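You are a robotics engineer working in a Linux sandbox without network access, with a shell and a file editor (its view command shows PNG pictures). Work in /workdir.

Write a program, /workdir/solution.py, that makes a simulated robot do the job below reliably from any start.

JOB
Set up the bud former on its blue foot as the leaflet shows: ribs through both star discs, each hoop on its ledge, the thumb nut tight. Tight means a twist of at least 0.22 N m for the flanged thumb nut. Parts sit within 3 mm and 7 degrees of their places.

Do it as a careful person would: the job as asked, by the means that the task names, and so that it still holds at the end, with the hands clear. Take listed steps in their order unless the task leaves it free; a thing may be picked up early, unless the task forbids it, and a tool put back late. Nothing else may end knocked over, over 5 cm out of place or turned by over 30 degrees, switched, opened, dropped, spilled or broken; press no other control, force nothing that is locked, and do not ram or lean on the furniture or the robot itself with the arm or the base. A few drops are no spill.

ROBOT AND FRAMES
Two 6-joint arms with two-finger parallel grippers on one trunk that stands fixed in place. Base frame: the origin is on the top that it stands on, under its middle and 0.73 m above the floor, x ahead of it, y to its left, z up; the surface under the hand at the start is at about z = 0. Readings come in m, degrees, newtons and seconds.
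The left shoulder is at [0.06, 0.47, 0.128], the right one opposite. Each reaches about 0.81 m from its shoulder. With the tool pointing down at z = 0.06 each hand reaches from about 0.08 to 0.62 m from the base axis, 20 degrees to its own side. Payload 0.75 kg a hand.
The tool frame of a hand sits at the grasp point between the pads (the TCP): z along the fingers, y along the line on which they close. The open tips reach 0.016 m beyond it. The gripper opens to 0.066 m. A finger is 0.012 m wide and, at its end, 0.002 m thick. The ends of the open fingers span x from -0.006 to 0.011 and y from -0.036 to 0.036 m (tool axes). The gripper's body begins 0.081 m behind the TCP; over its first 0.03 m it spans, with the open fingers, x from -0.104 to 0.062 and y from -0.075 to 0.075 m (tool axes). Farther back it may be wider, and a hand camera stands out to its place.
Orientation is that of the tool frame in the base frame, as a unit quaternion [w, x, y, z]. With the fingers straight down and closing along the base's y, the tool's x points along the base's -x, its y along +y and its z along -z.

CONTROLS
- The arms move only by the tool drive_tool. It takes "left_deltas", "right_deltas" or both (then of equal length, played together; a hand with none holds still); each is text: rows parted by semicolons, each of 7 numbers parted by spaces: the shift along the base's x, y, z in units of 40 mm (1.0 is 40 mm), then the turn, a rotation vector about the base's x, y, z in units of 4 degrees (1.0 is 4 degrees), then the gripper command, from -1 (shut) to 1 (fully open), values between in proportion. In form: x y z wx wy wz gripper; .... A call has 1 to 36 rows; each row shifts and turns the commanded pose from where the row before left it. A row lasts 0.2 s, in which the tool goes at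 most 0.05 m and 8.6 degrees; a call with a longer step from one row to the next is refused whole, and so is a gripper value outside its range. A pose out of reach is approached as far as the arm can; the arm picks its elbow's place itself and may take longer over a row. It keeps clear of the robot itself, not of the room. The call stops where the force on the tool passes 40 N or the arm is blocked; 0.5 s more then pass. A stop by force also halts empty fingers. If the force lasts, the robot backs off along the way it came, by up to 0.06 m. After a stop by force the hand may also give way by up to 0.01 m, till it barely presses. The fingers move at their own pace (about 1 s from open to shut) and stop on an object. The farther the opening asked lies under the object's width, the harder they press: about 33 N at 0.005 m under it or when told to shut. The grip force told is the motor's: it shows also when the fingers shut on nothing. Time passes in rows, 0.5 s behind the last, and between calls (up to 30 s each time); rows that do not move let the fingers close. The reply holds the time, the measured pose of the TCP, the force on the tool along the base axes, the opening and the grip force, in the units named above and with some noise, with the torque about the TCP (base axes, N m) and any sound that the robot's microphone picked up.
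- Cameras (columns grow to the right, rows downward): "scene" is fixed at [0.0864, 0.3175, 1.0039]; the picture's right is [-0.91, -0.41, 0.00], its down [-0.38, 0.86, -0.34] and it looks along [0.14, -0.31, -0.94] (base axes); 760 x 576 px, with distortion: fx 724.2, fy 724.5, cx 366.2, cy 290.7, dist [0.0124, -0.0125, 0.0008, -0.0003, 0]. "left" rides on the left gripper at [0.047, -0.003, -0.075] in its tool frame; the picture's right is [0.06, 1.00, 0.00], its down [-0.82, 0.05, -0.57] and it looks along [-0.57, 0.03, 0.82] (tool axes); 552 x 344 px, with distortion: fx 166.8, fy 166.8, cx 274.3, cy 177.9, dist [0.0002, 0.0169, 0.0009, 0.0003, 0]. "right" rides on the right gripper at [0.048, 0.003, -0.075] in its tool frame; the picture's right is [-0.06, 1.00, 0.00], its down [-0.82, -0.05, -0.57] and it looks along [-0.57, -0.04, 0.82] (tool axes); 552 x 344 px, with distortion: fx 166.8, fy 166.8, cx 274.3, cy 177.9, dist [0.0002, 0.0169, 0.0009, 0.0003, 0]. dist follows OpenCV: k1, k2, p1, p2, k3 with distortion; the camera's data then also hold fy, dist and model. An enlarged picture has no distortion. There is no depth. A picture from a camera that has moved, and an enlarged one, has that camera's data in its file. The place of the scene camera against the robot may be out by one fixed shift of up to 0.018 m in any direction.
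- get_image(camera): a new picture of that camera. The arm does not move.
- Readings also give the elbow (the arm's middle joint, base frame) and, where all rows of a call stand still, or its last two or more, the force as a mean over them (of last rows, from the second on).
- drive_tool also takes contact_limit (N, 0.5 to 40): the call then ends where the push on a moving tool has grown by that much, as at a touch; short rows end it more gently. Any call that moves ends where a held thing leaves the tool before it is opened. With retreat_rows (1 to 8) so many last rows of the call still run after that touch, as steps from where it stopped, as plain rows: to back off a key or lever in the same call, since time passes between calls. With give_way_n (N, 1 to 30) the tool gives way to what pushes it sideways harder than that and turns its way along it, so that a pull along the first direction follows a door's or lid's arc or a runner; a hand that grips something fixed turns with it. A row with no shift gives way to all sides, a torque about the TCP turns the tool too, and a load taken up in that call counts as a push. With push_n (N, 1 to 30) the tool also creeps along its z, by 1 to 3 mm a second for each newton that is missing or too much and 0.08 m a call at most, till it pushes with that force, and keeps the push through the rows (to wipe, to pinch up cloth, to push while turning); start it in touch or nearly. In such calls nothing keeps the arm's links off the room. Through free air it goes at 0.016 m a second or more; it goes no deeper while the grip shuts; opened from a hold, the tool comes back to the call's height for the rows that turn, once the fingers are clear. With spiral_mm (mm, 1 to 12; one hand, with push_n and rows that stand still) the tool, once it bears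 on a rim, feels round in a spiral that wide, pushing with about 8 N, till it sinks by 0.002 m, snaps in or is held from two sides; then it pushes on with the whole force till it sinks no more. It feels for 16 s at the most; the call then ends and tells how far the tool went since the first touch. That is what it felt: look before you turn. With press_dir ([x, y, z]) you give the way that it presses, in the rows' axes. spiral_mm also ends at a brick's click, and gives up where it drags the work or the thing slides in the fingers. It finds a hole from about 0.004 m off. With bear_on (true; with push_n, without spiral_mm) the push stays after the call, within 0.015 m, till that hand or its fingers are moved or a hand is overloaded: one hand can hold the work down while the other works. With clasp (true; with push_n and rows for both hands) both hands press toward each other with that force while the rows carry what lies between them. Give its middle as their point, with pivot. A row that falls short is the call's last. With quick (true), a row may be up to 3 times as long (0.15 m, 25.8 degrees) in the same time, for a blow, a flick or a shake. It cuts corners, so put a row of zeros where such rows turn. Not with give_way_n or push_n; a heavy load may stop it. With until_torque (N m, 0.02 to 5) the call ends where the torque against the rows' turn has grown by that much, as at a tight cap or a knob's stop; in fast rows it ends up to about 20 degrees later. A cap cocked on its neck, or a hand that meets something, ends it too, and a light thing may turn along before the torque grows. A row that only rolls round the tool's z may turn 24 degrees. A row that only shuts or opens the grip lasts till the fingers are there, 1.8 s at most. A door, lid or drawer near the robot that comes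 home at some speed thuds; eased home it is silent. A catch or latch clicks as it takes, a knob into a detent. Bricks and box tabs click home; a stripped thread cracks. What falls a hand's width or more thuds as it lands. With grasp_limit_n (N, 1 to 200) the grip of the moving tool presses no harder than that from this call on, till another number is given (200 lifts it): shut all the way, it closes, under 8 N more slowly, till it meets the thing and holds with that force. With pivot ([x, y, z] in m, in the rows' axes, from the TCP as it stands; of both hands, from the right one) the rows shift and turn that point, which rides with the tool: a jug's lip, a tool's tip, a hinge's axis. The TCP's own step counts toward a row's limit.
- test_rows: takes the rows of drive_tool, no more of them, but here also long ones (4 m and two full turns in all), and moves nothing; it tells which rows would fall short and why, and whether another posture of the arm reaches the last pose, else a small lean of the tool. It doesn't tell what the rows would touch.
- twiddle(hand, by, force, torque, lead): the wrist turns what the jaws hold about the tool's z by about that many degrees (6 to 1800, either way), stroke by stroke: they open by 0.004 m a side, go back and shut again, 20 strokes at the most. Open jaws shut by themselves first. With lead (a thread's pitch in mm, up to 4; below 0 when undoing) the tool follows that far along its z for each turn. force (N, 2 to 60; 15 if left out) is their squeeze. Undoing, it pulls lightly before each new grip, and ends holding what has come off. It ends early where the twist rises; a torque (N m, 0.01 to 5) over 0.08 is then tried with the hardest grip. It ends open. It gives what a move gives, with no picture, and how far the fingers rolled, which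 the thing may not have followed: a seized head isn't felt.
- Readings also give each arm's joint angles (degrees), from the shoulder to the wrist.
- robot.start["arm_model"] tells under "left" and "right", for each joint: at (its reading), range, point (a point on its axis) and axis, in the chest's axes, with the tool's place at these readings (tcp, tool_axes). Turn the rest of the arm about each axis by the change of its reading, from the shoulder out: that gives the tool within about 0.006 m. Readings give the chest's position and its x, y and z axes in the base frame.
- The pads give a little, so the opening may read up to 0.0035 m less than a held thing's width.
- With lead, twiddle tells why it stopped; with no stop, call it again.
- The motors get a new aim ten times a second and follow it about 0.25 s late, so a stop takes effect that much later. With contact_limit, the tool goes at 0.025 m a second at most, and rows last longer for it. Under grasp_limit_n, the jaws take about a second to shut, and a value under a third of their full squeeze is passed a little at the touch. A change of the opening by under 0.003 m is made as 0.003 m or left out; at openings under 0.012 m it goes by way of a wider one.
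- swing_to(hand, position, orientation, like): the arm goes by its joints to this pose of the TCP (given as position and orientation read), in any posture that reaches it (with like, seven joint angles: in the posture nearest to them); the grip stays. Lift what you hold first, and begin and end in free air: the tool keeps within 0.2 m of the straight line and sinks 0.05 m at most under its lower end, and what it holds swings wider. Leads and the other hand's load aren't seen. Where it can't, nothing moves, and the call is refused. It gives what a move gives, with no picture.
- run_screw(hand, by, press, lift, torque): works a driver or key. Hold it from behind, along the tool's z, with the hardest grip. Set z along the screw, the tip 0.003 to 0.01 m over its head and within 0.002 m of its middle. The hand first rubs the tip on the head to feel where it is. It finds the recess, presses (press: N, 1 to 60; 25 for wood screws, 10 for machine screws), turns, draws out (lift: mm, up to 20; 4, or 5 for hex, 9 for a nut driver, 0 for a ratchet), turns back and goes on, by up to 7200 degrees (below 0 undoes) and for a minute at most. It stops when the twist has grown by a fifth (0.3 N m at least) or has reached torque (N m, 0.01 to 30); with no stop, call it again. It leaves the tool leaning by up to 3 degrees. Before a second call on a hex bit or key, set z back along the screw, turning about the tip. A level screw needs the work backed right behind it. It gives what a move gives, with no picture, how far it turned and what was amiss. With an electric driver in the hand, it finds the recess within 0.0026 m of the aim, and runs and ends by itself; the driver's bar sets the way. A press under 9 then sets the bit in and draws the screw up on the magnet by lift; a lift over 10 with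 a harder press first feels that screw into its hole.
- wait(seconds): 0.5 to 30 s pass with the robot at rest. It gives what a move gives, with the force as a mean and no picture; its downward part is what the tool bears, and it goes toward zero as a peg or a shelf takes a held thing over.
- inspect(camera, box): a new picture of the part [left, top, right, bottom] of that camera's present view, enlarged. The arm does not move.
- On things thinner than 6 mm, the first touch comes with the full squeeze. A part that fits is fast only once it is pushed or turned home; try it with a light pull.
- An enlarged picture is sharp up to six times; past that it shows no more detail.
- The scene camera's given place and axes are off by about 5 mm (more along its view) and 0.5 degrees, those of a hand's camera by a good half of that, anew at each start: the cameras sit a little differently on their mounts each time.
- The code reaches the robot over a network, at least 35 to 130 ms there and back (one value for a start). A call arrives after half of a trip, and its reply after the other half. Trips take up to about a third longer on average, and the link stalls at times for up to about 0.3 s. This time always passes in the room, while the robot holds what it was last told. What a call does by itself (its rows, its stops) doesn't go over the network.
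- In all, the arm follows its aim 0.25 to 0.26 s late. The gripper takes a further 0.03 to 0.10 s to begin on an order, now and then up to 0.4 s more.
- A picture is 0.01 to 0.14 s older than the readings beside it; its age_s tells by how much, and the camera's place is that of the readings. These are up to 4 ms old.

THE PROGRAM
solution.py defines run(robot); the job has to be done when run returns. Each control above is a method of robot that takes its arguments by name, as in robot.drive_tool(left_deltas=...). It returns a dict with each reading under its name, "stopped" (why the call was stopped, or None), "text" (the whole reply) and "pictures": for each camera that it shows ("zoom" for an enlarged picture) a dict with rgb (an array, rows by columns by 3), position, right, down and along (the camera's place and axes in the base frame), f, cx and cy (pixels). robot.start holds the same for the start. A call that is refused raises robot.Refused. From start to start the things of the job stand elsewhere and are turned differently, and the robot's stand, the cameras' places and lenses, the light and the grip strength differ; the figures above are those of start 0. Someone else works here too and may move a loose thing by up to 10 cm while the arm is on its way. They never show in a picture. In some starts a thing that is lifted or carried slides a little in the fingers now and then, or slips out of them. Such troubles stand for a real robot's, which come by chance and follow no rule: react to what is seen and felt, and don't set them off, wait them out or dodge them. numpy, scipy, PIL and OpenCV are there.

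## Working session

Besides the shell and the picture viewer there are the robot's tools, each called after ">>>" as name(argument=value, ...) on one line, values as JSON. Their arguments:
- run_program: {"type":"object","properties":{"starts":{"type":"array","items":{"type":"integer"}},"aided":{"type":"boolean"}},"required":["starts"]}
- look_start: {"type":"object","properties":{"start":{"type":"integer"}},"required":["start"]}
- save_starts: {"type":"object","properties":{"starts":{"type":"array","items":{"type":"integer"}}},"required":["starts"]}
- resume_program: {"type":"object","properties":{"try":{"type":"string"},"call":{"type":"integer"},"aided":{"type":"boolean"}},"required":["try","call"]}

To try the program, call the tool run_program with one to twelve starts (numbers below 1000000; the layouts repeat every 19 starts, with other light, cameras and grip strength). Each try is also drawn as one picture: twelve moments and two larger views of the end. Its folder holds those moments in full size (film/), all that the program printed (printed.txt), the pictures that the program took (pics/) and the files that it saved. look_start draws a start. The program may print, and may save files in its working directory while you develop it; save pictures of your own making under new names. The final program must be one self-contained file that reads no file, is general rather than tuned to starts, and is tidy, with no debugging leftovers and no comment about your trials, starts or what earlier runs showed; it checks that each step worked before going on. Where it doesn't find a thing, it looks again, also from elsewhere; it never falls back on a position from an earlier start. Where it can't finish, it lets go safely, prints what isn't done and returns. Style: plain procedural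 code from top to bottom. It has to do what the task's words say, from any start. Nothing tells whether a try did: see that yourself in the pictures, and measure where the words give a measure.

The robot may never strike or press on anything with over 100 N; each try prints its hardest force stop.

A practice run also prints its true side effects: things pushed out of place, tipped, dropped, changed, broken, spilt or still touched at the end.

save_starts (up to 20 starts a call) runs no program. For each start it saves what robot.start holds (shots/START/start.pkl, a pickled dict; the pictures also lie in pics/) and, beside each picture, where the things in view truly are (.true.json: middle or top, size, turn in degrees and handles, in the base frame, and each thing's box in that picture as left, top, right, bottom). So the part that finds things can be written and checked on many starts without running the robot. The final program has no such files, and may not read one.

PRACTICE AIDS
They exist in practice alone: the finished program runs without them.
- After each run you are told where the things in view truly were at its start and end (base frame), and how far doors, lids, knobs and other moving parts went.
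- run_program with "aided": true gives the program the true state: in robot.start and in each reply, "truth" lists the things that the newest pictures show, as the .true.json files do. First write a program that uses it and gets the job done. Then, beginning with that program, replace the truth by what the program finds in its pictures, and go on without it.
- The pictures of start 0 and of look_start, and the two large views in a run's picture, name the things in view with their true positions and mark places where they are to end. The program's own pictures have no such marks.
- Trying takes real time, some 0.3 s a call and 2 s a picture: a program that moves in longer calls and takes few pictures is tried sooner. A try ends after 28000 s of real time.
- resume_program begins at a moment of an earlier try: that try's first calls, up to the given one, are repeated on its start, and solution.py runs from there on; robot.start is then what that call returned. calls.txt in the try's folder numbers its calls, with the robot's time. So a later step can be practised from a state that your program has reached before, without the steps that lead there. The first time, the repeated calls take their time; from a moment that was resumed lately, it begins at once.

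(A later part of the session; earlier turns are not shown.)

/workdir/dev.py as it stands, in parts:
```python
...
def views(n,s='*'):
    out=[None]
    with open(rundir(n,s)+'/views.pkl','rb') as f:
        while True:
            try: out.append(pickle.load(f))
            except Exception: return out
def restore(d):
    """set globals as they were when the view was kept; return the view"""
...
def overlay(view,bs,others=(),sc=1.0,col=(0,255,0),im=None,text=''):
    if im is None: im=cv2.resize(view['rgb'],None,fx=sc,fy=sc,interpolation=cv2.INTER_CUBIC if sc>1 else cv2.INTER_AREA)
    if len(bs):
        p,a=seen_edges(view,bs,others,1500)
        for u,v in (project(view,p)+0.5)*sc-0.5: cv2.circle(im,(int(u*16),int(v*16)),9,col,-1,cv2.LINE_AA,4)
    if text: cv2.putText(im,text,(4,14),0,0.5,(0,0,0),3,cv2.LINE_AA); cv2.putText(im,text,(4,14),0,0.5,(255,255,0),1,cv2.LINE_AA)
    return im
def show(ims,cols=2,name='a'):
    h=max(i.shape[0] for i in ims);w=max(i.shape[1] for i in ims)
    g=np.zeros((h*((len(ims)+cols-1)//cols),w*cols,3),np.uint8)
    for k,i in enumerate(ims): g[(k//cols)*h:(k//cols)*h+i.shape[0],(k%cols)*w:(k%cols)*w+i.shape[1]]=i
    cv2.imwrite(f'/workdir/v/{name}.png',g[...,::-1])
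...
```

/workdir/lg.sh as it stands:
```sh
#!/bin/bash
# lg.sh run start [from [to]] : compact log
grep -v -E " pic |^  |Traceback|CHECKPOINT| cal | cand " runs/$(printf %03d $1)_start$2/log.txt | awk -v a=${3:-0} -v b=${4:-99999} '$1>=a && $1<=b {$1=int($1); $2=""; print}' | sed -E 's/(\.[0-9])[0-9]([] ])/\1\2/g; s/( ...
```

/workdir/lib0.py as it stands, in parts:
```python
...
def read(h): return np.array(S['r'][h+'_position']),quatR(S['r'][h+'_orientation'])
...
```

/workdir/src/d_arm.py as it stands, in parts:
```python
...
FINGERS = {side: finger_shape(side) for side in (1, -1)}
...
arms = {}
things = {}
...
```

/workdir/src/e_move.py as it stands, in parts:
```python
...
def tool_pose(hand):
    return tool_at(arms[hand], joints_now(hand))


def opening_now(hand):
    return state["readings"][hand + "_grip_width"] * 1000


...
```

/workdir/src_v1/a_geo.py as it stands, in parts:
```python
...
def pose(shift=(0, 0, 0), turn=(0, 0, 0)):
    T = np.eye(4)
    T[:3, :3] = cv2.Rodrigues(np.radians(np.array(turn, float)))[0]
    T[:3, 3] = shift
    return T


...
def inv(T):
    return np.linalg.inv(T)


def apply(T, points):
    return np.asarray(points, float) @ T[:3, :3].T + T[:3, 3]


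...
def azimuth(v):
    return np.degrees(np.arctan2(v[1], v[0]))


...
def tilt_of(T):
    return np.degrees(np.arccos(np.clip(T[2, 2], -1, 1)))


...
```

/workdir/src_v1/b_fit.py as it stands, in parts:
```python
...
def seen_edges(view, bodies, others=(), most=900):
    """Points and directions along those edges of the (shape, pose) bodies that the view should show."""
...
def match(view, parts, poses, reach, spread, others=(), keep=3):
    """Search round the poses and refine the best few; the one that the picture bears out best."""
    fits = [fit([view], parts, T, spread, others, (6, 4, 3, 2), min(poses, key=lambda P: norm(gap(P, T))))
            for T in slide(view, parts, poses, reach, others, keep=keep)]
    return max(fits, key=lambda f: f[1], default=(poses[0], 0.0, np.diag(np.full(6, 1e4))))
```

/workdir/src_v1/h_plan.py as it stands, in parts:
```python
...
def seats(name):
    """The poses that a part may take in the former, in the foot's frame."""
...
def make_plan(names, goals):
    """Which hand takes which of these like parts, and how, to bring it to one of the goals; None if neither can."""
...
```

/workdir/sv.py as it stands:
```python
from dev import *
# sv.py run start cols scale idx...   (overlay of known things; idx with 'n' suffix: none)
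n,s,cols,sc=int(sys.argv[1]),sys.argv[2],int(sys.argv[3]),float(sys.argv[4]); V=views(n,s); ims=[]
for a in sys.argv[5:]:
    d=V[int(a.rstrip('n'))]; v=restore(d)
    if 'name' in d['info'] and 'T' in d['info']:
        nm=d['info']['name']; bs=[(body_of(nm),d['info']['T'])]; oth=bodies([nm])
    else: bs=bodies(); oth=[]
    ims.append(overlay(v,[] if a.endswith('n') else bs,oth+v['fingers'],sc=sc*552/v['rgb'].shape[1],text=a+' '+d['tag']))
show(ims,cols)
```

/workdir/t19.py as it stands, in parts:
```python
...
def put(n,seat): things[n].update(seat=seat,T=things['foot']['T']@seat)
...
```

>>> run_program(starts=[0,2,4,5])

```text
start 0: the program ran to its end; ended at 730 s after 297 calls; force stops 0; side effects: none; picture: runs/017_start0/film.png
truly, at the start (base frame, m): plywood rib middle [0.228, 0.115, 0.082], turned -93.0 degrees; plywood rib middle [0.264, 0.113, 0.082], turned -93.0 degrees; plywood rib middle [0.3, 0.112, 0.082], turned -93.0 degrees; plywood rib middle [0.336, 0.11, 0.082], turned -93.0 degrees; plywood rib middle [0.372, 0.108, 0.082], turned -93.0 degrees; plywood rib middle [0.408, 0.107, 0.082], turned -93.0 degrees; plywood rib middle [0.444, 0.105, 0.082], turned -93.0 degrees; plywood rib middle [0.48, 0.103, 0.082], turned -93.0 degrees; short sleeve middle [0.127, 0.013, 0.018], turned 45.0 degrees; wide star disc middle [0.259, 0.253, 0.028], turned -162.0 degrees; long sleeve middle [0.144, 0.294, 0.026], turned -108.0 degrees; narrow star disc middle [0.454, 0.316, 0.028], turned -162.0 degrees; large former hoop middle [0.192, -0.232, 0.03], turned 176.0 degrees; middle former hoop middle [0.35, -0.244, 0.03], turned 176.0 degrees; small former hoop middle [0.192, -0.232, 0.03], turned 176.0 degrees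; flanged thumb nut middle [0.458, 0.016, 0.01], turned 96.0 degrees
truly, at the end (base frame, m): plywood rib middle [0.228, 0.115, 0.082], turned -93.0 degrees; plywood rib middle [0.264, 0.113, 0.082], turned -93.0 degrees; plywood rib middle [0.352, 0.002, 0.086], turned 45.0 degrees; plywood rib middle [0.319, 0.016, 0.086], turned 92.0 degrees; plywood rib middle [0.372, 0.108, 0.082], turned -93.0 degrees; plywood rib middle [0.366, -0.03, 0.086], turned 0.0 degrees; plywood rib middle [0.444, 0.105, 0.082], turned -93.0 degrees; plywood rib middle [0.48, 0.103, 0.082], turned -93.0 degrees; short sleeve middle [0.319, -0.03, 0.034], turned -85.0 degrees; wide star disc middle [0.32, -0.031, 0.056], turned 0.0 degrees; long sleeve middle [0.32, -0.031, 0.086], turned -38.0 degrees; narrow star disc middle [0.32, -0.03, 0.116], turned 89.0 degrees; large former hoop middle [0.192, -0.232, 0.03], turned 176.0 degrees; middle former hoop middle [0.35, -0.244, 0.03], turned 176.0 degrees; small former hoop middle [0.192, -0.232, 0.03], turned 176.0 degrees; flanged thumb nut middle [0.458, 0.016, 0.01], turned 96.0 degrees

start 2: the program ran to its end; ended at 431 s after 160 calls; force stops 0; side effects: none; picture: runs/017_start2/film.png
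truly, at the start (base frame, m): plywood rib middle [0.129, 0.134, 0.082], turned -92.0 degrees; plywood rib middle [0.165, 0.133, 0.082], turned -92.0 degrees; plywood rib middle [0.201, 0.132, 0.082], turned -92.0 degrees; plywood rib middle [0.237, 0.131, 0.082], turned -92.0 degrees; plywood rib middle [0.273, 0.13, 0.082], turned -92.0 degrees; plywood rib middle [0.309, 0.129, 0.082], turned -92.0 degrees; plywood rib middle [0.345, 0.128, 0.082], turned -92.0 degrees; plywood rib middle [0.381, 0.127, 0.082], turned -92.0 degrees; short sleeve middle [0.233, 0.332, 0.018], turned -118.0 degrees; wide star disc middle [0.278, 0.245, 0.028], turned -179.0 degrees; long sleeve middle [0.453, 0.047, 0.026], turned 33.0 degrees; narrow star disc middle [0.483, 0.25, 0.028], turned -179.0 degrees; large former hoop middle [0.284, -0.223, 0.03], turned 176.0 degrees; middle former hoop middle [0.441, -0.233, 0.03], turned 176.0 degrees; small former hoop middle [0.284, -0.223, 0.03], turned 176.0 degrees; flanged thumb nut middle [0.454, -0.048, 0.01], turned -89.0 degrees
truly, at the end (base frame, m): plywood rib middle [0.129, 0.134, 0.082], turned -92.0 degrees; plywood rib middle [0.165, 0.133, 0.082], turned -92.0 degrees; plywood rib middle [0.201, 0.132, 0.082], turned -92.0 degrees; plywood rib middle [0.237, 0.131, 0.082], turned -92.0 degrees; plywood rib middle [0.273, 0.13, 0.082], turned -92.0 degrees; plywood rib middle [0.309, 0.129, 0.082], turned -92.0 degrees; plywood rib middle [0.345, 0.128, 0.082], turned -92.0 degrees; plywood rib middle [0.381, 0.127, 0.082], turned -92.0 degrees; short sleeve middle [0.319, -0.03, 0.034], turned 1.0 degrees; wide star disc middle [0.32, -0.03, 0.056], turned 1.0 degrees; long sleeve middle [0.32, -0.031,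 0.086], turned 48.0 degrees; narrow star disc middle [0.493, 0.136, 0.004], turned 44.0 degrees; large former hoop middle [0.284, -0.223, 0.03], turned 176.0 degrees; middle former hoop middle [0.441, -0.233, 0.03], turned 176.0 degrees; small former hoop middle [0.284, -0.223, 0.03], turned 176.0 degrees; flanged thumb nut middle [0.454, -0.048, 0.01], turned -89.0 degrees
run_path>.Trouble: the left hand was stopped: stopped in row 12 (left hand): the held thing left the tool; the commanded pose is now the measured one

start 4: the program ran to its end; ended at 420 s after 164 calls; force stops 0; side effects: former narrow is still touched; picture: runs/017_start4/film.png
truly, at the start (base frame, m): plywood rib middle [0.19, 0.157, 0.082], turned -94.0 degrees; plywood rib middle [0.226, 0.155, 0.082], turned -94.0 degrees; plywood rib middle [0.262, 0.152, 0.082], turned -94.0 degrees; plywood rib middle [0.298, 0.15, 0.082], turned -94.0 degrees; plywood rib middle [0.334, 0.148, 0.082], turned -94.0 degrees; plywood rib middle [0.37, 0.146, 0.082], turned -94.0 degrees; plywood rib middle [0.406, 0.143, 0.082], turned -94.0 degrees; plywood rib middle [0.441, 0.141, 0.082], turned -94.0 degrees; short sleeve middle [0.335, 0.347, 0.018], turned 29.0 degrees; wide star disc middle [0.227, 0.277, 0.028], turned -171.0 degrees; long sleeve middle [0.384, 0.39, 0.026], turned 33.0 degrees; narrow star disc middle [0.429, 0.31, 0.028], turned -171.0 degrees; large former hoop middle [0.182, -0.162, 0.03], turned -174.0 degrees; middle former hoop middle [0.339, -0.146, 0.03], turned -174.0 degrees; small former hoop middle [0.182, -0.162, 0.03], turned -174.0 degrees; flanged thumb nut middle [0.451, 0.067, 0.01], turned -171.0 degrees
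truly, at the end (base frame, m): plywood rib middle [0.19, 0.157, 0.082], turned -94.0 degrees; plywood rib middle [0.226, 0.155, 0.082], turned -94.0 degrees; plywood rib middle [0.262, 0.152, 0.082], turned -94.0 degrees; plywood rib middle [0.298, 0.15, 0.082], turned -94.0 degrees; plywood rib middle [0.334, 0.148, 0.082], turned -94.0 degrees; plywood rib middle [0.37, 0.146, 0.082], turned -94.0 degrees; plywood rib middle [0.406, 0.143, 0.082], turned -94.0 degrees; plywood rib middle [0.441, 0.141, 0.082], turned -94.0 degrees; short sleeve middle [0.321, 0.02, 0.034], turned 94.0 degrees; wide star disc middle [0.32, 0.02, 0.056], turned -2.0 degrees; long sleeve middle [0.32, 0.019, 0.086], turned 48.0 degrees; narrow star disc middle [0.443, 0.32, 0.028], turned -157.0 degrees; large former hoop middle [0.182, -0.162, 0.03], turned -174.0 degrees; middle former hoop middle [0.339, -0.146, 0.03], turned -174.0 degrees; small former hoop middle [0.182, -0.162, 0.03], turned -174.0 degrees; flanged thumb nut middle [0.451, 0.067, 0.01], turned -171.0 degrees
<run_path>.Trouble: the left hand was stopped: stopped in row 1 (left hand): the held thing left the tool; the commanded pose is now the measured one

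start 5: the program ran to its end; ended at 525 s after 211 calls; force stops 0; side effects: none; picture: runs/017_start5/film.png
truly, at the start (base frame, m): plywood rib middle [0.176, 0.1, 0.082], turned -86.0 degrees; plywood rib middle [0.212, 0.103, 0.082], turned -86.0 degrees; plywood rib middle [0.248, 0.106, 0.082], turned -86.0 degrees; plywood rib middle [0.284, 0.108, 0.082], turned -86.0 degrees; plywood rib middle [0.32, 0.111, 0.082], turned -86.0 degrees; plywood rib middle [0.356, 0.114, 0.082], turned -86.0 degrees; plywood rib middle [0.391, 0.117, 0.082], turned -86.0 degrees; plywood rib middle [0.427, 0.119, 0.082], turned -86.0 degrees; short sleeve middle [0.099, 0.091, 0.018], turned -170.0 degrees; wide star disc middle [0.241, 0.285, 0.028], turned -177.0 degrees; long sleeve middle [0.477, 0.062, 0.026], turned -96.0 degrees; narrow star disc middle [0.445, 0.297, 0.028], turned -177.0 degrees; large former hoop middle [0.267, -0.219, 0.03], turned -175.0 degrees; middle former hoop middle [0.424, -0.204, 0.03], turned -175.0 degrees; small former hoop middle [0.267, -0.219, 0.03], turned -175.0 degrees; flanged thumb nut middle [0.118, 0.269, 0.01], turned -60.0 degrees
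truly, at the end (base frame, m): plywood rib middle [0.353, 0.002, 0.086], turned 45.0 degrees; plywood rib middle [0.212, 0.103, 0.082], turned -86.0 degrees; plywood rib middle [0.248, 0.106, 0.082], turned -86.0 degrees; plywood rib middle [0.284, 0.109, 0.082], turned -86.0 degrees; plywood rib middle [0.32, 0.111, 0.082], turned -86.0 degrees; plywood rib middle [0.356, 0.114, 0.082], turned -86.0 degrees; plywood rib middle [0.392, 0.117, 0.082], turned -86.0 degrees; plywood rib middle [0.427, 0.119, 0.082], turned -86.0 degrees; short sleeve middle [0.321, -0.03, 0.034], turned 75.0 degrees; wide star disc middle [0.32, -0.03, 0.056], turned 0.0 degrees; long sleeve middle [0.32, -0.03, 0.086], turned -163.0 degrees; narrow star disc middle [0.32, -0.03, 0.116], turned 89.0 degrees; large former hoop middle [0.267, -0.219, 0.03], turned -175.0 degrees; middle former hoop middle [0.424, -0.204, 0.03], turned -175.0 degrees; small former hoop middle [0.267, -0.219, 0.03], turned -175.0 degrees; flanged thumb nut middle [0.118, 0.269, 0.01], turned -60.0 degrees
^^^^^^
  File "solution.py", line 1254, in install
    raise Trouble(f"no hand can set the {names[0]}")
<run_path>.Trouble: no hand can set the rib 2
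```

```bash
cd /workdir; grep TEXT runs/017_start0/log.txt | cut -c1-300;  ./lg.sh 17 0 0 9999 | grep -A200 "PLAN rib" | grep -v -E " see | shut " | cut -c1-150; grep -h "BIG MISS" runs/017*/log.txt | cut -c1-250
```

```text
   0.0    6 TEXT clock: 5.7 | left_position: [0.3485, 0.4711, 0.2548] | left_orientation: [0.139, 0.001, 0.99, -0.005] | left_contact_force: [1.6, -1.0, -1.3] | left_torque: [0.06, -0.19, 0.04] | left_grip_width: 0.0659 | left_finger_force: 0.1 | left_joint angles: [-0.8, -23.6, 0.0, 109.8, 0.9, 77.
465 PLAN rib 6 left 4.0 6 lean 30.0 drop 0 0.0
477 land [0.1 0.8 -0.3] [-0.0 -0.0 -0.1]
480 land [1.2 -0.2 0.8] [0.1 0.0 0.0]
484 hold 0.9 [-0.0 0.1 0.3 -0.2 -0.4 0.1] 5.1
494 observer 144.82
500 hold 0.8 [-0.3 -1.0 0.5 -0.2 -3.0 -0.7] 5.1
500 foot 0.8 [-1.0 -0.0 0.1 -0.0 0.0 0.1]
500 wide disc 0.0 [0. 0. 0. -0.0 -0. -4.]
500 narrow disc 0.9 [0.0 0.0 0.0 -0.0 -0.0 0.0]
500 W ready own [43.9 -2.3 18.3 -0.4 -2.9 0.6] obs [34.8 -2.2 18.3 -0.6 0.6 0.9] 0.7 0.86
504 land [-1.4 5.1 -8.2] [-1.0 -0.2 -0.1]
509 BIG MISS [0.1 -3.1 6.3 -0.1 -3.1 -1.5] clock: 509.2 | left_position: [0.3761, -0.0246, 0.1651] | left_orientation: [0.207, -0.103, 0.973, 0.021] |
509 land [0.8 6.8 2.9] [-0.2 -0.1 0.4]
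513 BIG MISS [-0.2 -1.8 4.1 0.8 -2.3 -1.4] clock: 513.4 | left_position: [0.3756, -0.0262, 0.1646] | left_orientation: [0.214, -0.104, 0.971, 0.023] |
513 land [0.2 5.6 3.9] [0.1 -1. 0.5]
517 land [3.2 6.2 -3.9] [-0.5 0.4 0.0]
522 hold 0.9 [-1.4 -0.1 -0.6 -0.5 0.3 -0.0] 5.1
522 W disc0 own [13.0 -2.9 24.6 -0.2 4.3 0.2] obs [7.4 -3.7 26.6 0.0 6.2 -0.1] 0.6 0.82
522 reached 14.9 19.44
525 land [-0.9 -0.2 -1.0] [0.0 0.4 -0.1]
530 hold 0.8 [-0.0 0.3 0.1 0.3 -1.3 0.1] 5.1
530 W disc1 own [2.9 -1.7 16.9 -0.4 2.4 -0.0] obs [-2.0 -2.2 18.6 -0.2 4. -0.6] 0.7 0.89
530 reached 4.0 6.65
533 hold 0.8 [-0.1 -0.1 -0. -0.0 -1.2 0.1] 5.1
533 W in own [5.9 -0.7 13.4 0.1 -1.4 0.0] obs [-1.2 -1.0 14.5 0.4 0.9 -0.1] 0.7 0.88
537 hop 0 0.0 0.0 [1.7 -1.4 8.5]
540 hold 0.9 [-0.0 0.8 -0.0 0.3 -1.9 0.3] 5.1
540 W home own [5.6 -2.3 -0.2 -0.3 -1.9 -0.4] obs [-0.0 -1.3 1.3 -0.3 -0.2 -0.1] 0.7 0.85
547 SET rib 6 0.9 [-0.5 -0.5 -1.9 0.6 -0.8 -0.7]
547 PLAN rib 3 left 2.9 6 lean 20.0 drop 0 45.0
565 land [1.2 0.9 -1.6] [-0.3 -0.2 0.0]
567 land [0.9 -0.8 -1.7] [-0.1 -0.2 0.0]
572 hold 0.9 [-1.8 -0.6 -0.4 0.1 4.9 0.0] 4.8
586 observer 56.85
592 hold 0.8 [0.0 1.1 1.8 0.0 -4.0 -0.1] 4.8
592 foot 0.6 [-0.1 0.1 0.3 0.0 -0.2 -0.0]
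592 wide disc 0.8 [0.3 0.3 -0.4 -0.1 0.0 -0.9]
592 narrow disc 0.7 [0.2 0.1 -0.4 -0.0 0.1 -3.6]
592 W ready own [29.0 -2. 15.0 -0.0 4.1 0.2] obs [28.6 -0.4 16.8 0.3 4.7 0.9] 0.7 0.92
597 land [0.7 0.0 2.8] [0.1 -0.0 0.1]
601 land [-1.0 0.7 0.1] [0.2 0.1 0.0]
606 hold 0.9 [-0.2 0.2 0.1 -0.1 -0.1 -0.0] 4.8
606 W disc0 own [12.3 -1.5 16.9 -0.2 4.2 0.1] obs [10. -0.8 18.8 -0.4 5.6 0.5] 0.8 0.91
606 reached 14.1 18.53
609 land [1.0 -0.7 2.8] [0.3 0.0 -0.1]
613 land [1.6 -1.2 0.9] [0.3 0.1 0.1]
617 land [0.5 -0.5 -1.5] [0.0 -0.0 -0.3]
622 hold 0.9 [0.2 0.2 -0.5 -0.0 0.4 -0.0] 4.8
622 W disc1 own [0.9 -1.9 16.6 0.0 3.6 -0.1] obs [-0.5 0.2 17.6 0.5 4.6 0.5] 0.7 0.83
622 reached 2.4 6.29
625 hold 0.9 [0.1 -0.5 0.2 -0.0 0.0 -0.0] 4.8
625 W in own [0.9 -1.5 16.4 -0.1 0.0 0.4] obs [-0.2 0.8 17.1 0.1 1.1 1.3] 0.7 0.91
628 hop 0 0.0 0.0 [0.5 -1.1 9.8]
628 W hop own [0.5 -1.1 9.8 -0.2 0.1 -0.2] obs [-0.9 0.5 10.7 -0.0 1.3 0.8] 0.8 0.81
631 hold 0.8 [-0.3 0.3 -0.4 -0.3 -0.1 -0.5] 4.8
634 hop 1 0.0 0.2 [0.9 -1.0 8.8]
636 hold 0.8 [-1.1 0.0 -0.8 0.1 2.8 -0.0] 4.8
636 W home own [5.2 -1.0 2.2 0.0 -2.9 -0.1] obs [-0.4 -0.6 2.5 0.2 1.0 0.1] 0.8 0.85
644 SET rib 3 0.9 [-0.3 0.5 0.0 -0.1 0.3 -1.2]
644 PLAN rib 4 left 2.5 6 lean 20.0 drop 0 90.0
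667 land [0.6 0.3 -0.4] [0.0 0.1 0.1]
670 land [0.1 -1.1 -1.4] [-0.0 -0.1 -0.1]
674 hold 0.9 [-0.3 -0.2 0.3 -0.1 1.2 0.1] 4.8
687 observer 156.32
694 hold 0.8 [-1.8 0.4 0.3 0.1 2.9 -0.0] 4.8
694 foot 0.7 [-0.1 0.1 0.3 -0.1 0.3 0.1]
694 wide disc 0.9 [-0.3 0.1 -0.1 -0.0 -0.0 -0.7]
694 narrow disc 0.8 [-0.1 0.0 0.0 -0.0 -0.0 -1.0]
694 W ready own [36.9 -0.5 17.5 -0.3 -2.9 -0.4] obs [37.6 -0.9 16.7 -1.1 -3.6 -0.0] 0.7 0.92
699 land [0.1 -0.4 -0.3] [-0.0 -0.1 0.1]
704 hold 0.8 [-0.2 0.0 -0. -0.1 0.8 0.1] 4.8
704 W disc0 own [15.5 -0.1 15.5 -0.1 3.0 -0.1] obs [15.0 -2.0 15.7 -0.4 3.4 -0.2] 0.7 0.92
704 reached 16.8 20.05
707 land [-0.0 -0.5 0.7] [0.3 -0.0 -0.2]
712 hold 0.8 [0.2 -0.0 -0.0 -0.2 -0.7 -0.0] 4.8
712 W disc1 own [0.3 0.1 16.7 -0.2 4.8 -0.1] obs [-0.5 1.6 16.5 0.6 5.0 -0.2] 0.7 0.89
712 reached 2.3 7.43
715 hold 0.8 [-0.1 -0.0 0.2 0.4 0.8 0.1] 4.8
715 W in own [4. 0.7 17.0 0.2 -0.8 -0.2] obs [3.1 0.1 17.0 -0.3 -0.6 0.1] 0.7 0.87
719 hop 0 0.0 0.0 [1.5 0.5 5.8]
721 hold 0.8 [0.2 0.1 -0.0 0.2 -0.5 0.3] 4.8
721 W home own [1.0 0.5 0.6 -0.0 0.6 -0.5] obs [-0.2 1.7 1.0 0.6 1.0 0.2] 0.7 0.93
729 SET rib 4 0.9 [0.4 0.2 0.0 0.0 -0.4 1.0]
 509.2  805 BIG MISS [ 0.17 -3.1   6.31 -0.17 -3.14 -1.53] clock: 509.2 | left_position: [0.3761, -0.0246, 0.1651] | left_orientation: [0.207, -0.103, 0.973, 0.021] | left_contact_force: [5.9, -11.2, 5.5] | left_torque: [0.18, 0.16, 0.1] | left_grip_
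 513.4  817 BIG MISS [-0.23 -1.84  4.16  0.84 -2.3  -1.43] clock: 513.4 | left_position: [0.3756, -0.0262, 0.1646] | left_orientation: [0.214, -0.104, 0.971, 0.023] | left_contact_force: [5.2, -9.6, 5.0] | left_torque: [0.36, -0.01, 0.16] | left_grip
```

```bash
cd /workdir && ./lg.sh 17 5 0 9999 | grep -A200 "PLAN rib" | grep -v -E " see | shut " | cut -c1-150; grep -E "pic.*(watch)" runs/017_start0/log.txt | awk '{printf "%s ", $4}'; python3 sv.py 17 0 3 0.9 $(grep -E "pic.*(watch)" runs/017_start0/log.txt | awk 'NR==1||NR==4||NR==6||NR==9||NR==12||NR==15{printf "%s ", $4}')
```

```text
452 PLAN rib 1 left 2.7 6 lean 10.0 drop 0 45.0
463 land [0.8 0.7 -0.9] [0. -0.0 0.0]
466 land [0.1 0.2 -0.9] [0.0 0.0 0.1]
470 hold 0.7 [0.0 0.7 -1.0 0.2 0.1 -0.7] 4.8
480 observer 102.11
487 hold 0.7 [0.4 -1.2 2.7 -0.0 1.4 0.4] 4.8
487 foot 0.8 [-0.1 -0.0 0.8 -0.1 0.1 -0.]
487 wide disc 0.9 [0.1 0.2 0.4 0.0 -0.0 -0.2]
487 narrow disc 0.9 [0.1 0.0 0.1 0.0 -0.0 0.3]
487 W ready own [34.0 0.1 15.5 -0.1 1.2 -0.6] obs [37.6 0.4 15.7 -0.0 -0.2 -0.4] 0.8 0.92
491 land [-0.7 -0.6 0.9] [-0.0 0.2 0.3]
497 hold 0.7 [-0.1 -0.0 -1.8 -0.3 0.3 0.0] 4.8
497 W disc0 own [13.8 -0.2 17.0 0.3 4.2 -0.] obs [17.1 -0.4 15.4 0.2 2.4 0.3] 0.8 0.92
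497 reached 15.6 20.08
499 land [-0.6 -1.4 0.1] [0.1 -0.0 -0.0]
503 land [-1.2 -0.0 -1.6] [-0.0 -0.3 0.2]
508 hold 0.7 [-1.3 0.1 -0.8 0.1 -1.8 -0.1] 4.8
508 W disc1 own [3.9 0.1 15.2 -0.3 2.1 0.1] obs [3.5 0.1 13.7 -0.1 2.2 -0.1] 0.8 0.9
508 reached 4.8 7.09
511 hold 0.7 [0.3 0. 0.3 0.1 0.0 -0.1] 4.8
511 W in own [0.4 -0.1 15.3 -0.0 0.0 0.3] obs [0.3 -0.0 14.0 0.3 -0.0 0.3] 0.8 0.88
515 hop 0 0.0 0.0 [-0.2 -0.5 6.0]
517 hold 0.9 [-0.6 -0.1 0.0 -0.5 -0.0 -0.0] 4.9
517 W home own [0.4 -0.7 1.2 0.2 0.0 0.3] obs [0.1 0.6 0.2 0.8 0.0 0.3] 0.8 0.85
524 SET rib 1 0.9 [0.4 -0.1 1.4 0.0 0. -0.0]
62 64 66 68 70 79 81 83 85 86 89 98 100 102 104 106 
```

View /workdir/v/a.png

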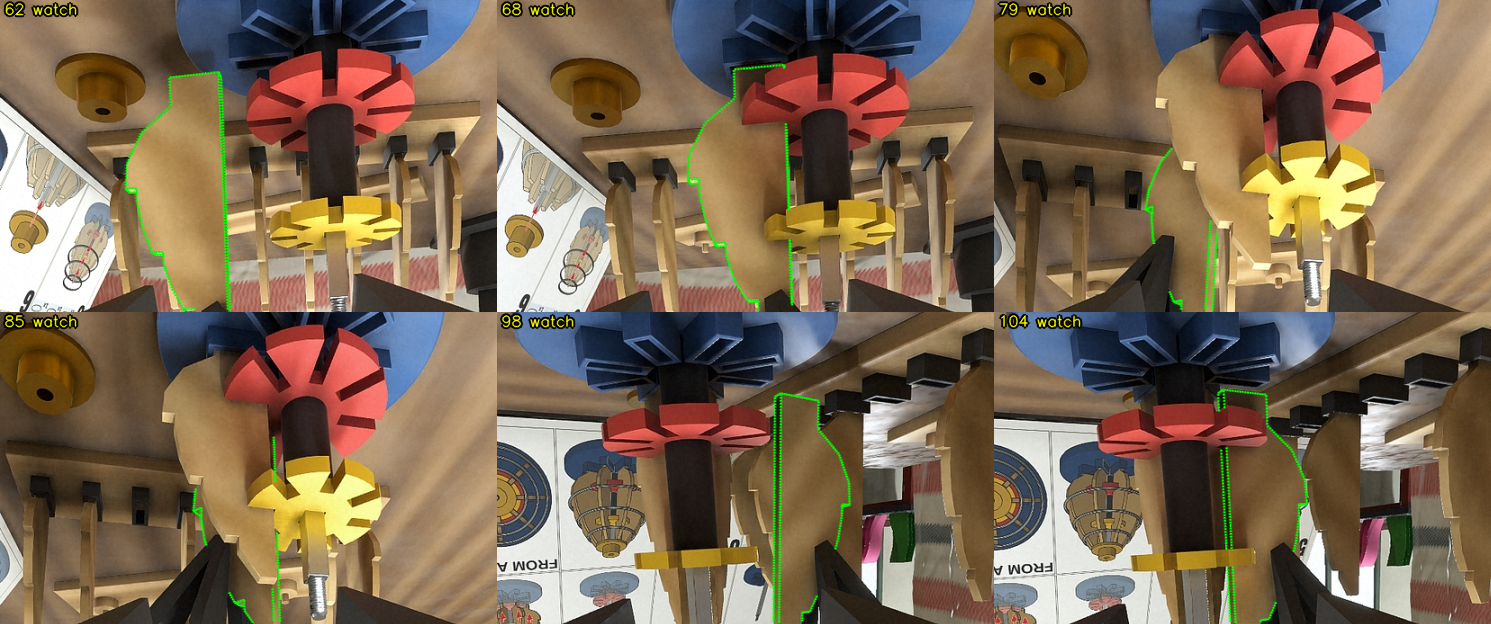

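```bash
cd /workdir && for s in 0 2 4 5; do ./lg.sh 17 $s 0 9999 | grep -A8 "PLAN narrow" | cut -c1-110; grep " pic .*narrow" runs/017_start$s/log.txt | head -3| awk '{printf "%s ", $4}'; echo; done; cat > t27.py <<'E'
from dev import *
ims=[]
for s in '024':
    V=views(17,s); L=[d for d in V[1:] if d['info'].get('name')=='narrow disc']
    for d in ([L[1],L[2]] if len(L)>2 else [L[1],[d for d in V[1:] if d['tag']=='end'][0]]):
        v=restore(d); ims.append(overlay(v,v['fingers'][:2],sc=1.3,text=s+' '+d['tag']))
show(ims,2)
E
python3 t27.py
```

```text
403 PLAN narrow disc left 0.6 58.0 lean 20.0 drop 0 180.0
416 see narrow disc 0.9 [-0.3 -0.9 0.5 -0.0 -0.1 -0.0]
420 land [-0.3 -0.8 0.8] [-0.1 0.1 0.4]
420 see narrow disc 0.9 [-0.1 0.0 0.2 -0.0 0.0 -0.]
422 land [-1.2 -0.4 -0.3] [0.0 -0.1 0.1]
424 shut 56.3 33.6 [-1.6 0.1 -0.9 0.1 0.3 -0.1]
427 hold 0.9 [-0.6 -1.2 0.5 -0.2 -0. -1.2] 56.3
435 hold 0.9 [-0.8 0.9 0.4 0.0 0.0 -0.0] 56.3
435 foot 0.9 [-0.2 0.2 -0.5 -0.0 -0.0 -0.0]
48 49 50 
398 PLAN narrow disc left 0.6 58.0 lean 20.0 drop 0 180.0
412 see narrow disc 0.9 [-0.2 0.7 -0.2 -0.0 0.0 -0.0]
415 land [-0.2 -0.0 0.7] [0.0 0.1 -0.1]
415 see narrow disc 0.9 [0.4 0.1 -0.2 0.0 0.0 -0.]
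418 land [-1.8 -0.4 0.0] [-0.2 -0.1 -0.0]
422 land [-0.8 -0.2 -0.0] [-0.0 -0.2 -0.1]
423 shut 56.2 25.3 [-0.1 0.5 -0.4 0.0 0.2 0.1]
426 hold 0.9 [-0.6 1.3 -0.1 0.5 -0.0 1.5] 56.2
48 49 50 
401 PLAN narrow disc left 0.5 58.0 lean 10.0 drop 0 180.0
412 see narrow disc 0.9 [-0.2 -0.7 1.9 0.1 -0.5 1.7]
415 land [0.0 1.5 0.6] [0.1 -0.0 0.2]
415 see narrow disc 0.9 [0.0 0.0 0.0 -0.1 0.0 0.0]
418 land [-0.3 1.5 1.5] [0.1 0.2 -0.1]
48 49 
396 PLAN narrow disc left 0.6 58.0 lean 20.0 drop 0 180.0
411 see narrow disc 0.9 [-0.6 -0.2 0.7 0.0 0.1 -0.1]
415 land [-0.2 0.5 -0.3] [0.0 -0.0 0.1]
415 see narrow disc 0.9 [0.0 -0.2 0.0 -0.0 0.0 0.0]
418 land [0.0 -0.4 1.8] [0.2 0.1 0.2]
421 land [0.1 0.1 0.7] [0.1 -0.0 0.0]
423 shut 56.4 31.7 [-0.0 -0.0 0.6 -0.2 -0.1 -0.0]
426 hold 0.9 [-0.0 -0.1 -0.4 0.0 0.0 -0.0] 56.4
433 hold 0.9 [0.6 0.8 -0.2 -0.0 0.0 0.1] 56.4
48 49 50 
```

View /workdir/v/a.png

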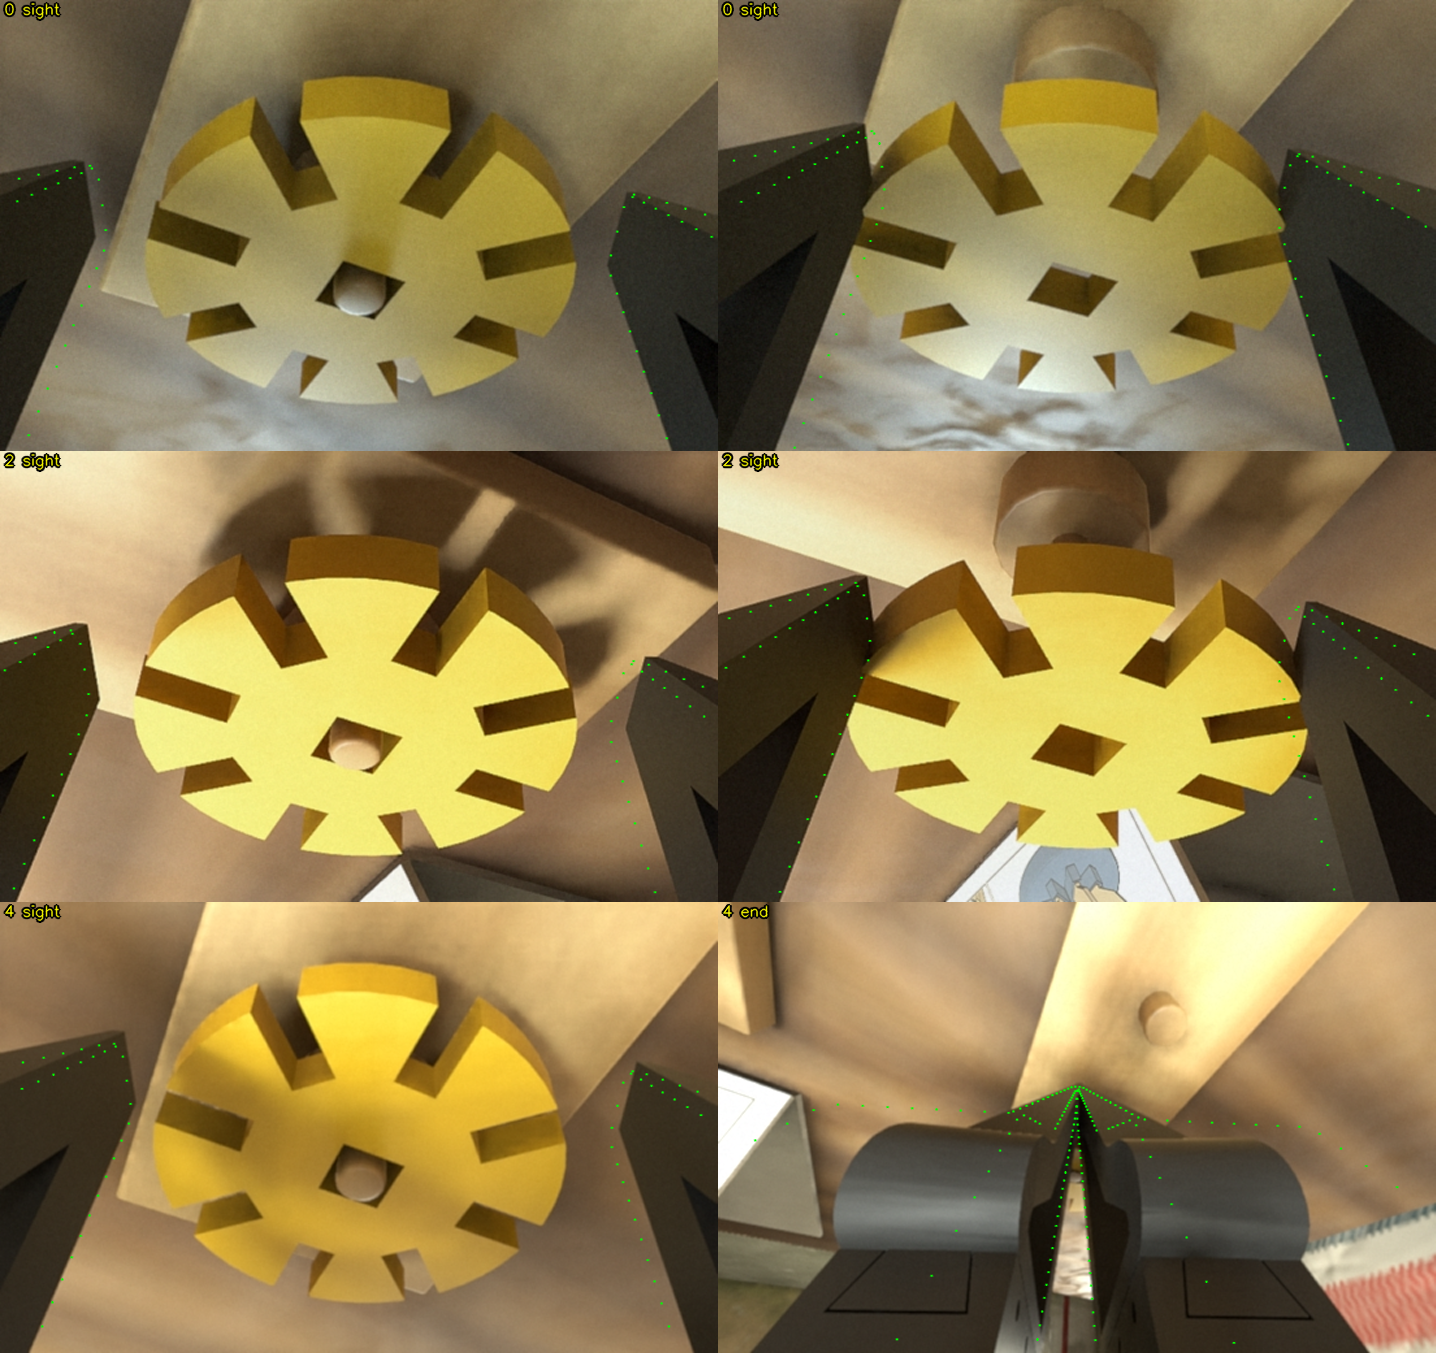

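```bash
cd /workdir && cat t19.py; cat > t28.py <<'E'
from dev import *
# fit the finger pair in sight pictures; result = correction of tool pose in tool frame
for n,s in ((17,'0'),(17,'2'),(17,'4'),(17,'5'),(15,'1')):
    V=views(n,s)
    out={'left':[],'right':[]}
    for i,d in enumerate(V):
        if not d or d['tag'] not in('sight','survey','foot'): continue
        v=restore(d); h=v['camera']; T=tool_pose(h); op=opening_now(h)
        if arms[h]['load'] or i>52: continue
        parts=[(b,pose((0,sd*op/2,0))) for sd,b in FINGERS.items()]
        w=dict(v,fingers=[])
        if len(seen_edges(w,[(b,T@P) for b,P in parts])[0])<30: continue
        R,sh,cov=match(w,parts,[T],15,(2,2,2,0.3,0.3,0.3))
        tip=apply(inv(T)@R,(2.5,0,16))-(2.5,0,16)
        out[h].append(np.r_[tip,sh,op])
    for h in out:
        A=np.array(out[h]); print(n,s,h,len(A),'med',np.median(A,0),'sd',A.std(0)[:3],'cal',arms[h]['cal'][6:9])
E
python3 t28.py
```

```text
from dev import *
QUIET[0]=True
def world(s):
    m=Mock(s); fixtures.clear(); start_up(m); W=pickle.load(open(f'v/world{s}.pkl','rb')); fixtures.clear(); fixtures.update(W['fixtures'])
    for n,t in W['things'].items(): things[n]['T']=t['T']
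    if s==7: things['short sleeve']['T']=pose((341,306,0))@spin(94)@pose((-18,0,12),(0,90,0))
    return m
def desc(p):
    G=p['grasp']; return '%s %s c%.1f(%.1f %.1f %.1f) lean%d%s w%d z%d drop%d az%d'%(p['name'][0]+p['name'].split()[-1][:2],p['hand'][0],p['cost'],*p['parts'],round(180-tilt_of(G))*(1 if G[0,2]>=0 else -1),'f' if G[1,1]<0 else '',p['width'],G[2,3],p['drop'],azimuth(p['seat'][:3,0]))
def put(n,seat): things[n].update(seat=seat,T=things['foot']['T']@seat)
if __name__=='__main__':
  for s in map(int,sys.argv[1:]):
    world(s); out=[]; t0=time.time()
    for n in ['short sleeve','wide disc','long sleeve','narrow disc']+['rib']*8+HOOPS+['nut']:
        names=[r for r in RIBS if things[r]['seat'] is None] if n=='rib' else [n]
        p=make_plan(names,seats(names[0]))
        if p is None: out.append(n+' NONE '+(str([int(azimuth(S[:3,0])) for S in seats(names[0])]) if n=='rib' else '')); put(names[0],seats(names[0])[0])
        else: out.append(desc(p)); put(p['name'],p['seat'])
    print(s,things['foot']['T'][:2,3].round(),round(time.time()-t0),'s\n  '+' | '.join(out),flush=True)
17 0 left 14 med [ 0.67 -0.69 -1.68  0.93 65.9 ] sd [0.37 0.66 0.48] cal [-2.93 -0.05 -1.48]
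17 0 right 8 med [ 0.97 -0.16 -0.73  0.97 65.9 ] sd [0.27 0.21 0.21] cal [ 2.45  2.49 -1.21]
17 2 left 12 med [ 0.98  0.91 -1.3   0.95 65.9 ] sd [0.69 0.42 0.46] cal [ 2.89  1.9  -0.08]
17 2 right 8 med [ 0.23  0.58 -1.53  0.93 66.1 ] sd [0.26 0.26 0.34] cal [ 1.02  0.66 -1.67]
17 4 left 14 med [ 1.91 -0.31 -0.32  0.93 65.95] sd [0.49 0.56 0.28] cal [-1.39  2.55  0.03]
17 4 right 6 med [ 2.1   1.13 -2.66  0.95 66.1 ] sd [0.14 0.17 0.25] cal [-0.84 -1.13 -1.42]
17 5 left 10 med [ 0.03  0.38 -0.96  0.98 66.  ] sd [0.32 0.45 0.3 ] cal [-1.46 -0.04 -1.43]
17 5 right 10 med [ 0.55  0.62 -0.28  0.92 66.  ] sd [0.49 0.3  0.44] cal [-3.16 -0.34  0.91]
15 1 left 12 med [ 0.89  0.38 -1.37  0.93 66.1 ] sd [0.44 0.62 0.46] cal [-1.92  0.07  6.39]
15 1 right 8 med [ 0.6   0.93 -1.03  0.94 66.1 ] sd [0.31 0.26 0.35] cal [-3.11 -1.45 -0.72]
```

```bash
cd /workdir && python3 - <<'E'
s=open('t19.py').read()
s=s.replace("p=make_plan(names,seats(names[0]))","goals=seats(names[0]) if n!='rib' else [min(seats(names[0]),key=lambda S:abs(azimuth((things['foot']['T']@S)[:3,0])+1))]\n        p=make_plan(names,goals)")
s=s.replace("""(str([int(azimuth(S[:3,0])) for S in seats(names[0])]) if n=='rib' else '')); put(names[0],seats(names[0])[0])""","""str(round(azimuth((things['foot']['T']@goals[0])[:3,0])))); put(names[0],goals[0])""")
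s=s.replace("""'%s %s c%.1f(%.1f %.1f %.1f) lean%d%s w%d z%d drop%d az%d'%(p['name'][0]+p['name'].split()[-1][:2],p['hand'][0],p['cost'],*p['parts'],round(180-tilt_of(G))*(1 if G[0,2]>=0 else -1),'f' if G[1,1]<0 else '',p['width'],G[2,3],p['drop'],azimuth(p['seat'][:3,0]))""","""'%s %s c%.1f L%d z%d a%d'%(p['name'][0]+p['name'].split()[-1][:1],p['hand'][0],p['cost'],round(180-tilt_of(G))*(1 if G[0,2]>=0 else -1),G[2,3],azimuth((things['foot']['T']@p['seat'])[:3,0]))""")
open('t19.py','w').write(s)
E
(timeout 570 python3 t19.py 0 1 2 3 4 5 > v/p0.txt 2>&1 & timeout 570 python3 t19.py 6 7 8 9 10 11 > v/p1.txt 2>&1; wait); cat v/p0.txt v/p1.txt
```

```text
0 [325. -31.] 32 s
  ss r c2.3 L50 z32 a0 | wd l c2.2 L30 z13 a-89 | ls l c1.0 L30 z49 a-89 | nd l c0.6 L-20 z15 a-179 | r6 l c4.1 L30 z134 a0 | r1 r c1.7 L-30 z92 a-44 | r3 l c2.8 L-20 z92 a45 | r2 r c0.8 L-20 z76 a-89 | r4 l c2.5 L-20 z92 a90 | r8 r c3.7 L-50 z75 a-134 | r5 l c1.9 L-20 z92 a135 | rib NONE -180 | lh r c2.4 L33 z9 a-157 | mh r c3.5 L24 z10 a112 | sh r c4.9 L33 z9 a112 | nn l c4.7 L20 z23 a-59
1 [323. -29.] 31 s
  ss r c3.2 L50 z32 a135 | wd l c2.1 L30 z13 a-89 | ls l c0.8 L30 z49 a-89 | nd l c0.6 L-20 z15 a-179 | r8 l c4.0 L30 z134 a0 | r4 r c1.3 L-30 z73 a-44 | r2 l c1.5 L-30 z73 a45 | r3 r c0.5 L-20 z76 a-89 | r5 l c2.6 L-10 z91 a90 | r6 r c2.3 L-20 z92 a-134 | r7 l c1.7 L-20 z92 a135 | rib NONE -180 | lh r c2.4 L33 z9 a-157 | mh r c5.2 L24 z10 a-157 | sh r c5.7 L33 z9 a-157 | nn r c1.6 L0 z23 a150
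2 [319. -29.] 31 s
  ss l c2.4 L60 z31 a-14 | wd l c2.1 L30 z13 a-89 | ls l c1.0 L30 z49 a-89 | nd l c0.7 L-20 z15 a-179 | r8 l c3.9 L30 z134 a0 | r3 r c1.5 L-40 z75 a-44 | r1 l c1.3 L-30 z73 a45 | r2 r c0.6 L-20 z76 a-89 | r6 l c2.3 L-20 z92 a90 | r4 r c1.6 L-30 z76 a-134 | r7 l c1.0 L-20 z76 a135 | r5 r c1.0 L-20 z76 a-179 | lh r c2.5 L33 z9 a-157 | mh r c3.8 L24 z10 a112 | small hoop NONE 23 | nn r c2.9 L0 z23 a150
3 [371. -27.] 26 s
  ss l c2.5 L60 z31 a0 | wd l c2.2 L30 z13 a-89 | ls l c1.0 L-40 z45 a165 | nd l c0.7 L-20 z15 a-179 | r8 l c5.4 L40 z133 a0 | r4 r c1.3 L-30 z73 a-44 | r1 l c2.5 L-30 z73 a45 | r3 r c1.1 L-30 z73 a-89 | r2 l c1.2 L-10 z91 a90 | r5 r c1.6 L-30 z76 a-134 | r7 l c2.7 L-20 z92 a135 | r6 r c1.4 L-20 z76 a-179 | lh r c2.5 L33 z9 a-157 | middle hoop NONE 23 | sh r c6.8 L33 z9 a-157 | nn r c2.5 L10 z23 a30
4 [322.  18.] 32 s
  ss l c3.2 L50 z32 a0 | wd l c2.6 L30 z15 a-89 | ls l c0.7 L20 z49 a-89 | nd l c0.5 L-10 z15 a-179 | r5 l c2.5 L10 z134 a0 | r1 r c1.5 L-40 z75 a-44 | r2 l c2.4 L-10 z91 a45 | r3 r c3.6 L-40 z133 a-89 | r4 l c1.5 L-20 z92 a90 | r8 l c4.0 L-10 z91 a-134 | r6 l c2.3 L-20 z92 a135 | r7 l c2.0 L-20 z92 a-179 | lh r c2.5 L24 z10 a112 | mh r c3.2 L24 z10 a157 | sh r c4.7 L33 z9 a112 | nn l c3.5 L0 z23 a150
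5 [322. -35.] 33 s
  ss r c2.5 L60 z31 a0 | wd l c2.2 L30 z13 a-90 | ls r c1.2 L40 z48 a0 | nd l c0.7 L-20 z15 a179 | r8 l c4.1 L30 z134 a0 | r1 r c1.4 L-30 z73 a-45 | r2 l c3.0 L-10 z91 a44 | r3 r c1.7 L-30 z92 a-90 | r4 l c2.7 L-10 z91 a89 | r5 r c3.6 L-20 z76 a-135 | r6 l c2.9 L-20 z92 a134 | r7 l c2.7 L-10 z76 a179 | lh r c2.4 L33 z9 a-158 | mh r c6.1 L24 z10 a111 | sh r c5.9 L33 z9 a-158 | nn l c4.3 L20 z23 a-60
6 [321. -35.] 34 s
  ss r c2.8 L50 z32 a134 | wd l c2.9 L40 z11 a-90 | ls l c0.8 L30 z49 a-90 | nd l c0.7 L-20 z15 a179 | r7 l c4.1 L30 z134 a0 | r1 r c1.7 L-30 z92 a-45 | r4 l c3.3 L-20 z92 a44 | r2 r c2.0 L-20 z92 a-90 | r3 l c2.0 L-20 z92 a89 | r5 r c3.8 L-40 z133 a-135 | r6 l c2.7 L-10 z76 a134 | rib NONE 180 | lh r c2.4 L33 z9 a-157 | mh r c3.6 L24 z10 a112 | sh r c5.4 L33 z9 a-157 | nn l c4.4 L20 z23 a-60
7 [323. -31.] 31 s
  ss l c3.3 L60 z31 a0 | wd l c2.1 L30 z13 a-89 | ls l c0.8 L30 z49 a-89 | nd l c0.7 L-20 z15 a-179 | r7 l c4.0 L30 z134 a0 | r1 r c1.7 L-30 z92 a-44 | r2 l c2.9 L-10 z91 a45 | r3 r c1.7 L-30 z92 a-89 | r4 l c2.7 L-10 z91 a90 | r5 r c5.3 L-50 z133 a-134 | r6 l c2.5 L-10 z76 a135 | rib NONE -180 | lh r c2.5 L24 z10 a112 | mh r c4.6 L33 z9 a-157 | sh r c4.6 L33 z9 a112 | nn r c2.1 L0 z23 a150
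8 [323. -31.] 32 s
  ss l c2.2 L60 z31 a0 | wd l c2.2 L30 z13 a-90 | ls l c0.8 L30 z49 a-90 | nd l c0.8 L-20 z15 a179 | r8 l c4.0 L30 z134 a0 | r2 r c1.5 L-40 z75 a-45 | r1 l c1.4 L-10 z91 a44 | r3 r c1.6 L-30 z92 a-90 | r5 l c2.5 L-20 z92 a89 | r4 r c1.3 L-20 z92 a-135 | r6 l c2.6 L-20 z92 a134 | r7 l c2.4 L-20 z92 a179 | lh r c2.4 L33 z9 a-157 | mh r c4.6 L24 z10 a-157 | sh r c6.4 L33 z9 a-157 | nn r c1.6 L0 z23 a149
9 [370. -33.] 26 s
  ss l c1.7 L60 z31 a0 | wd l c2.3 L30 z13 a-90 | ls l c1.0 L-40 z45 a164 | nd l c0.7 L-20 z15 a179 | r8 l c5.4 L40 z133 a0 | r3 r c1.7 L-40 z75 a-45 | r1 l c3.5 L-40 z72 a44 | r2 r c0.5 L-20 z76 a-90 | r5 l c2.4 L-20 z92 a89 | r4 r c0.6 L-20 z76 a-135 | r6 l c2.5 L-20 z92 a134 | r7 l c2.7 L-20 z92 a179 | lh r c2.4 L33 z9 a112 | mh r c3.8 L24 z10 a112 | sh r c4.6 L33 z9 a112 | nn r c2.7 L10 z23 a29
10 [365.  21.] 27 s
  ss l c1.9 L60 z31 a15 | wd l c2.0 L30 z13 a-89 | ls l c0.8 L30 z49 a-89 | nd l c0.6 L-10 z15 a-179 | r4 l c3.4 L20 z134 a0 | r1 r c3.2 L-30 z92 a-44 | r3 l c2.5 L-20 z92 a45 | r2 r c4.3 L-50 z133 a-89 | r5 l c2.5 L-20 z92 a90 | rib NONE -135 | rib NONE 135 | rib NONE -180 | lh r c2.4 L33 z9 a112 | mh r c5.7 L24 z10 a112 | sh r c5.8 L33 z9 a157 | nn l c3.3 L10 z23 a-59
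11 [322. -26.] 32 s
  ss l c1.9 L60 z31 a0 | wd l c2.0 L30 z13 a-90 | ls l c0.8 L30 z49 a-90 | nd l c0.6 L20 z15 a-90 | r6 l c3.9 L30 z134 a0 | r1 r c1.5 L-40 z75 a-45 | r4 l c2.6 L-20 z92 a44 | r2 r c1.5 L-30 z76 a-90 | r3 l c1.7 L-20 z92 a89 | r5 r c2.2 L-20 z92 a-135 | r7 l c5.2 L-10 z107 a134 | r8 r c4.7 L-50 z133 a179 | lh r c2.4 L33 z9 a-157 | middle hoop NONE 22 | sh r c7.4 L33 z9 a-157 | nn r c1.7 L0 z23 a149
```

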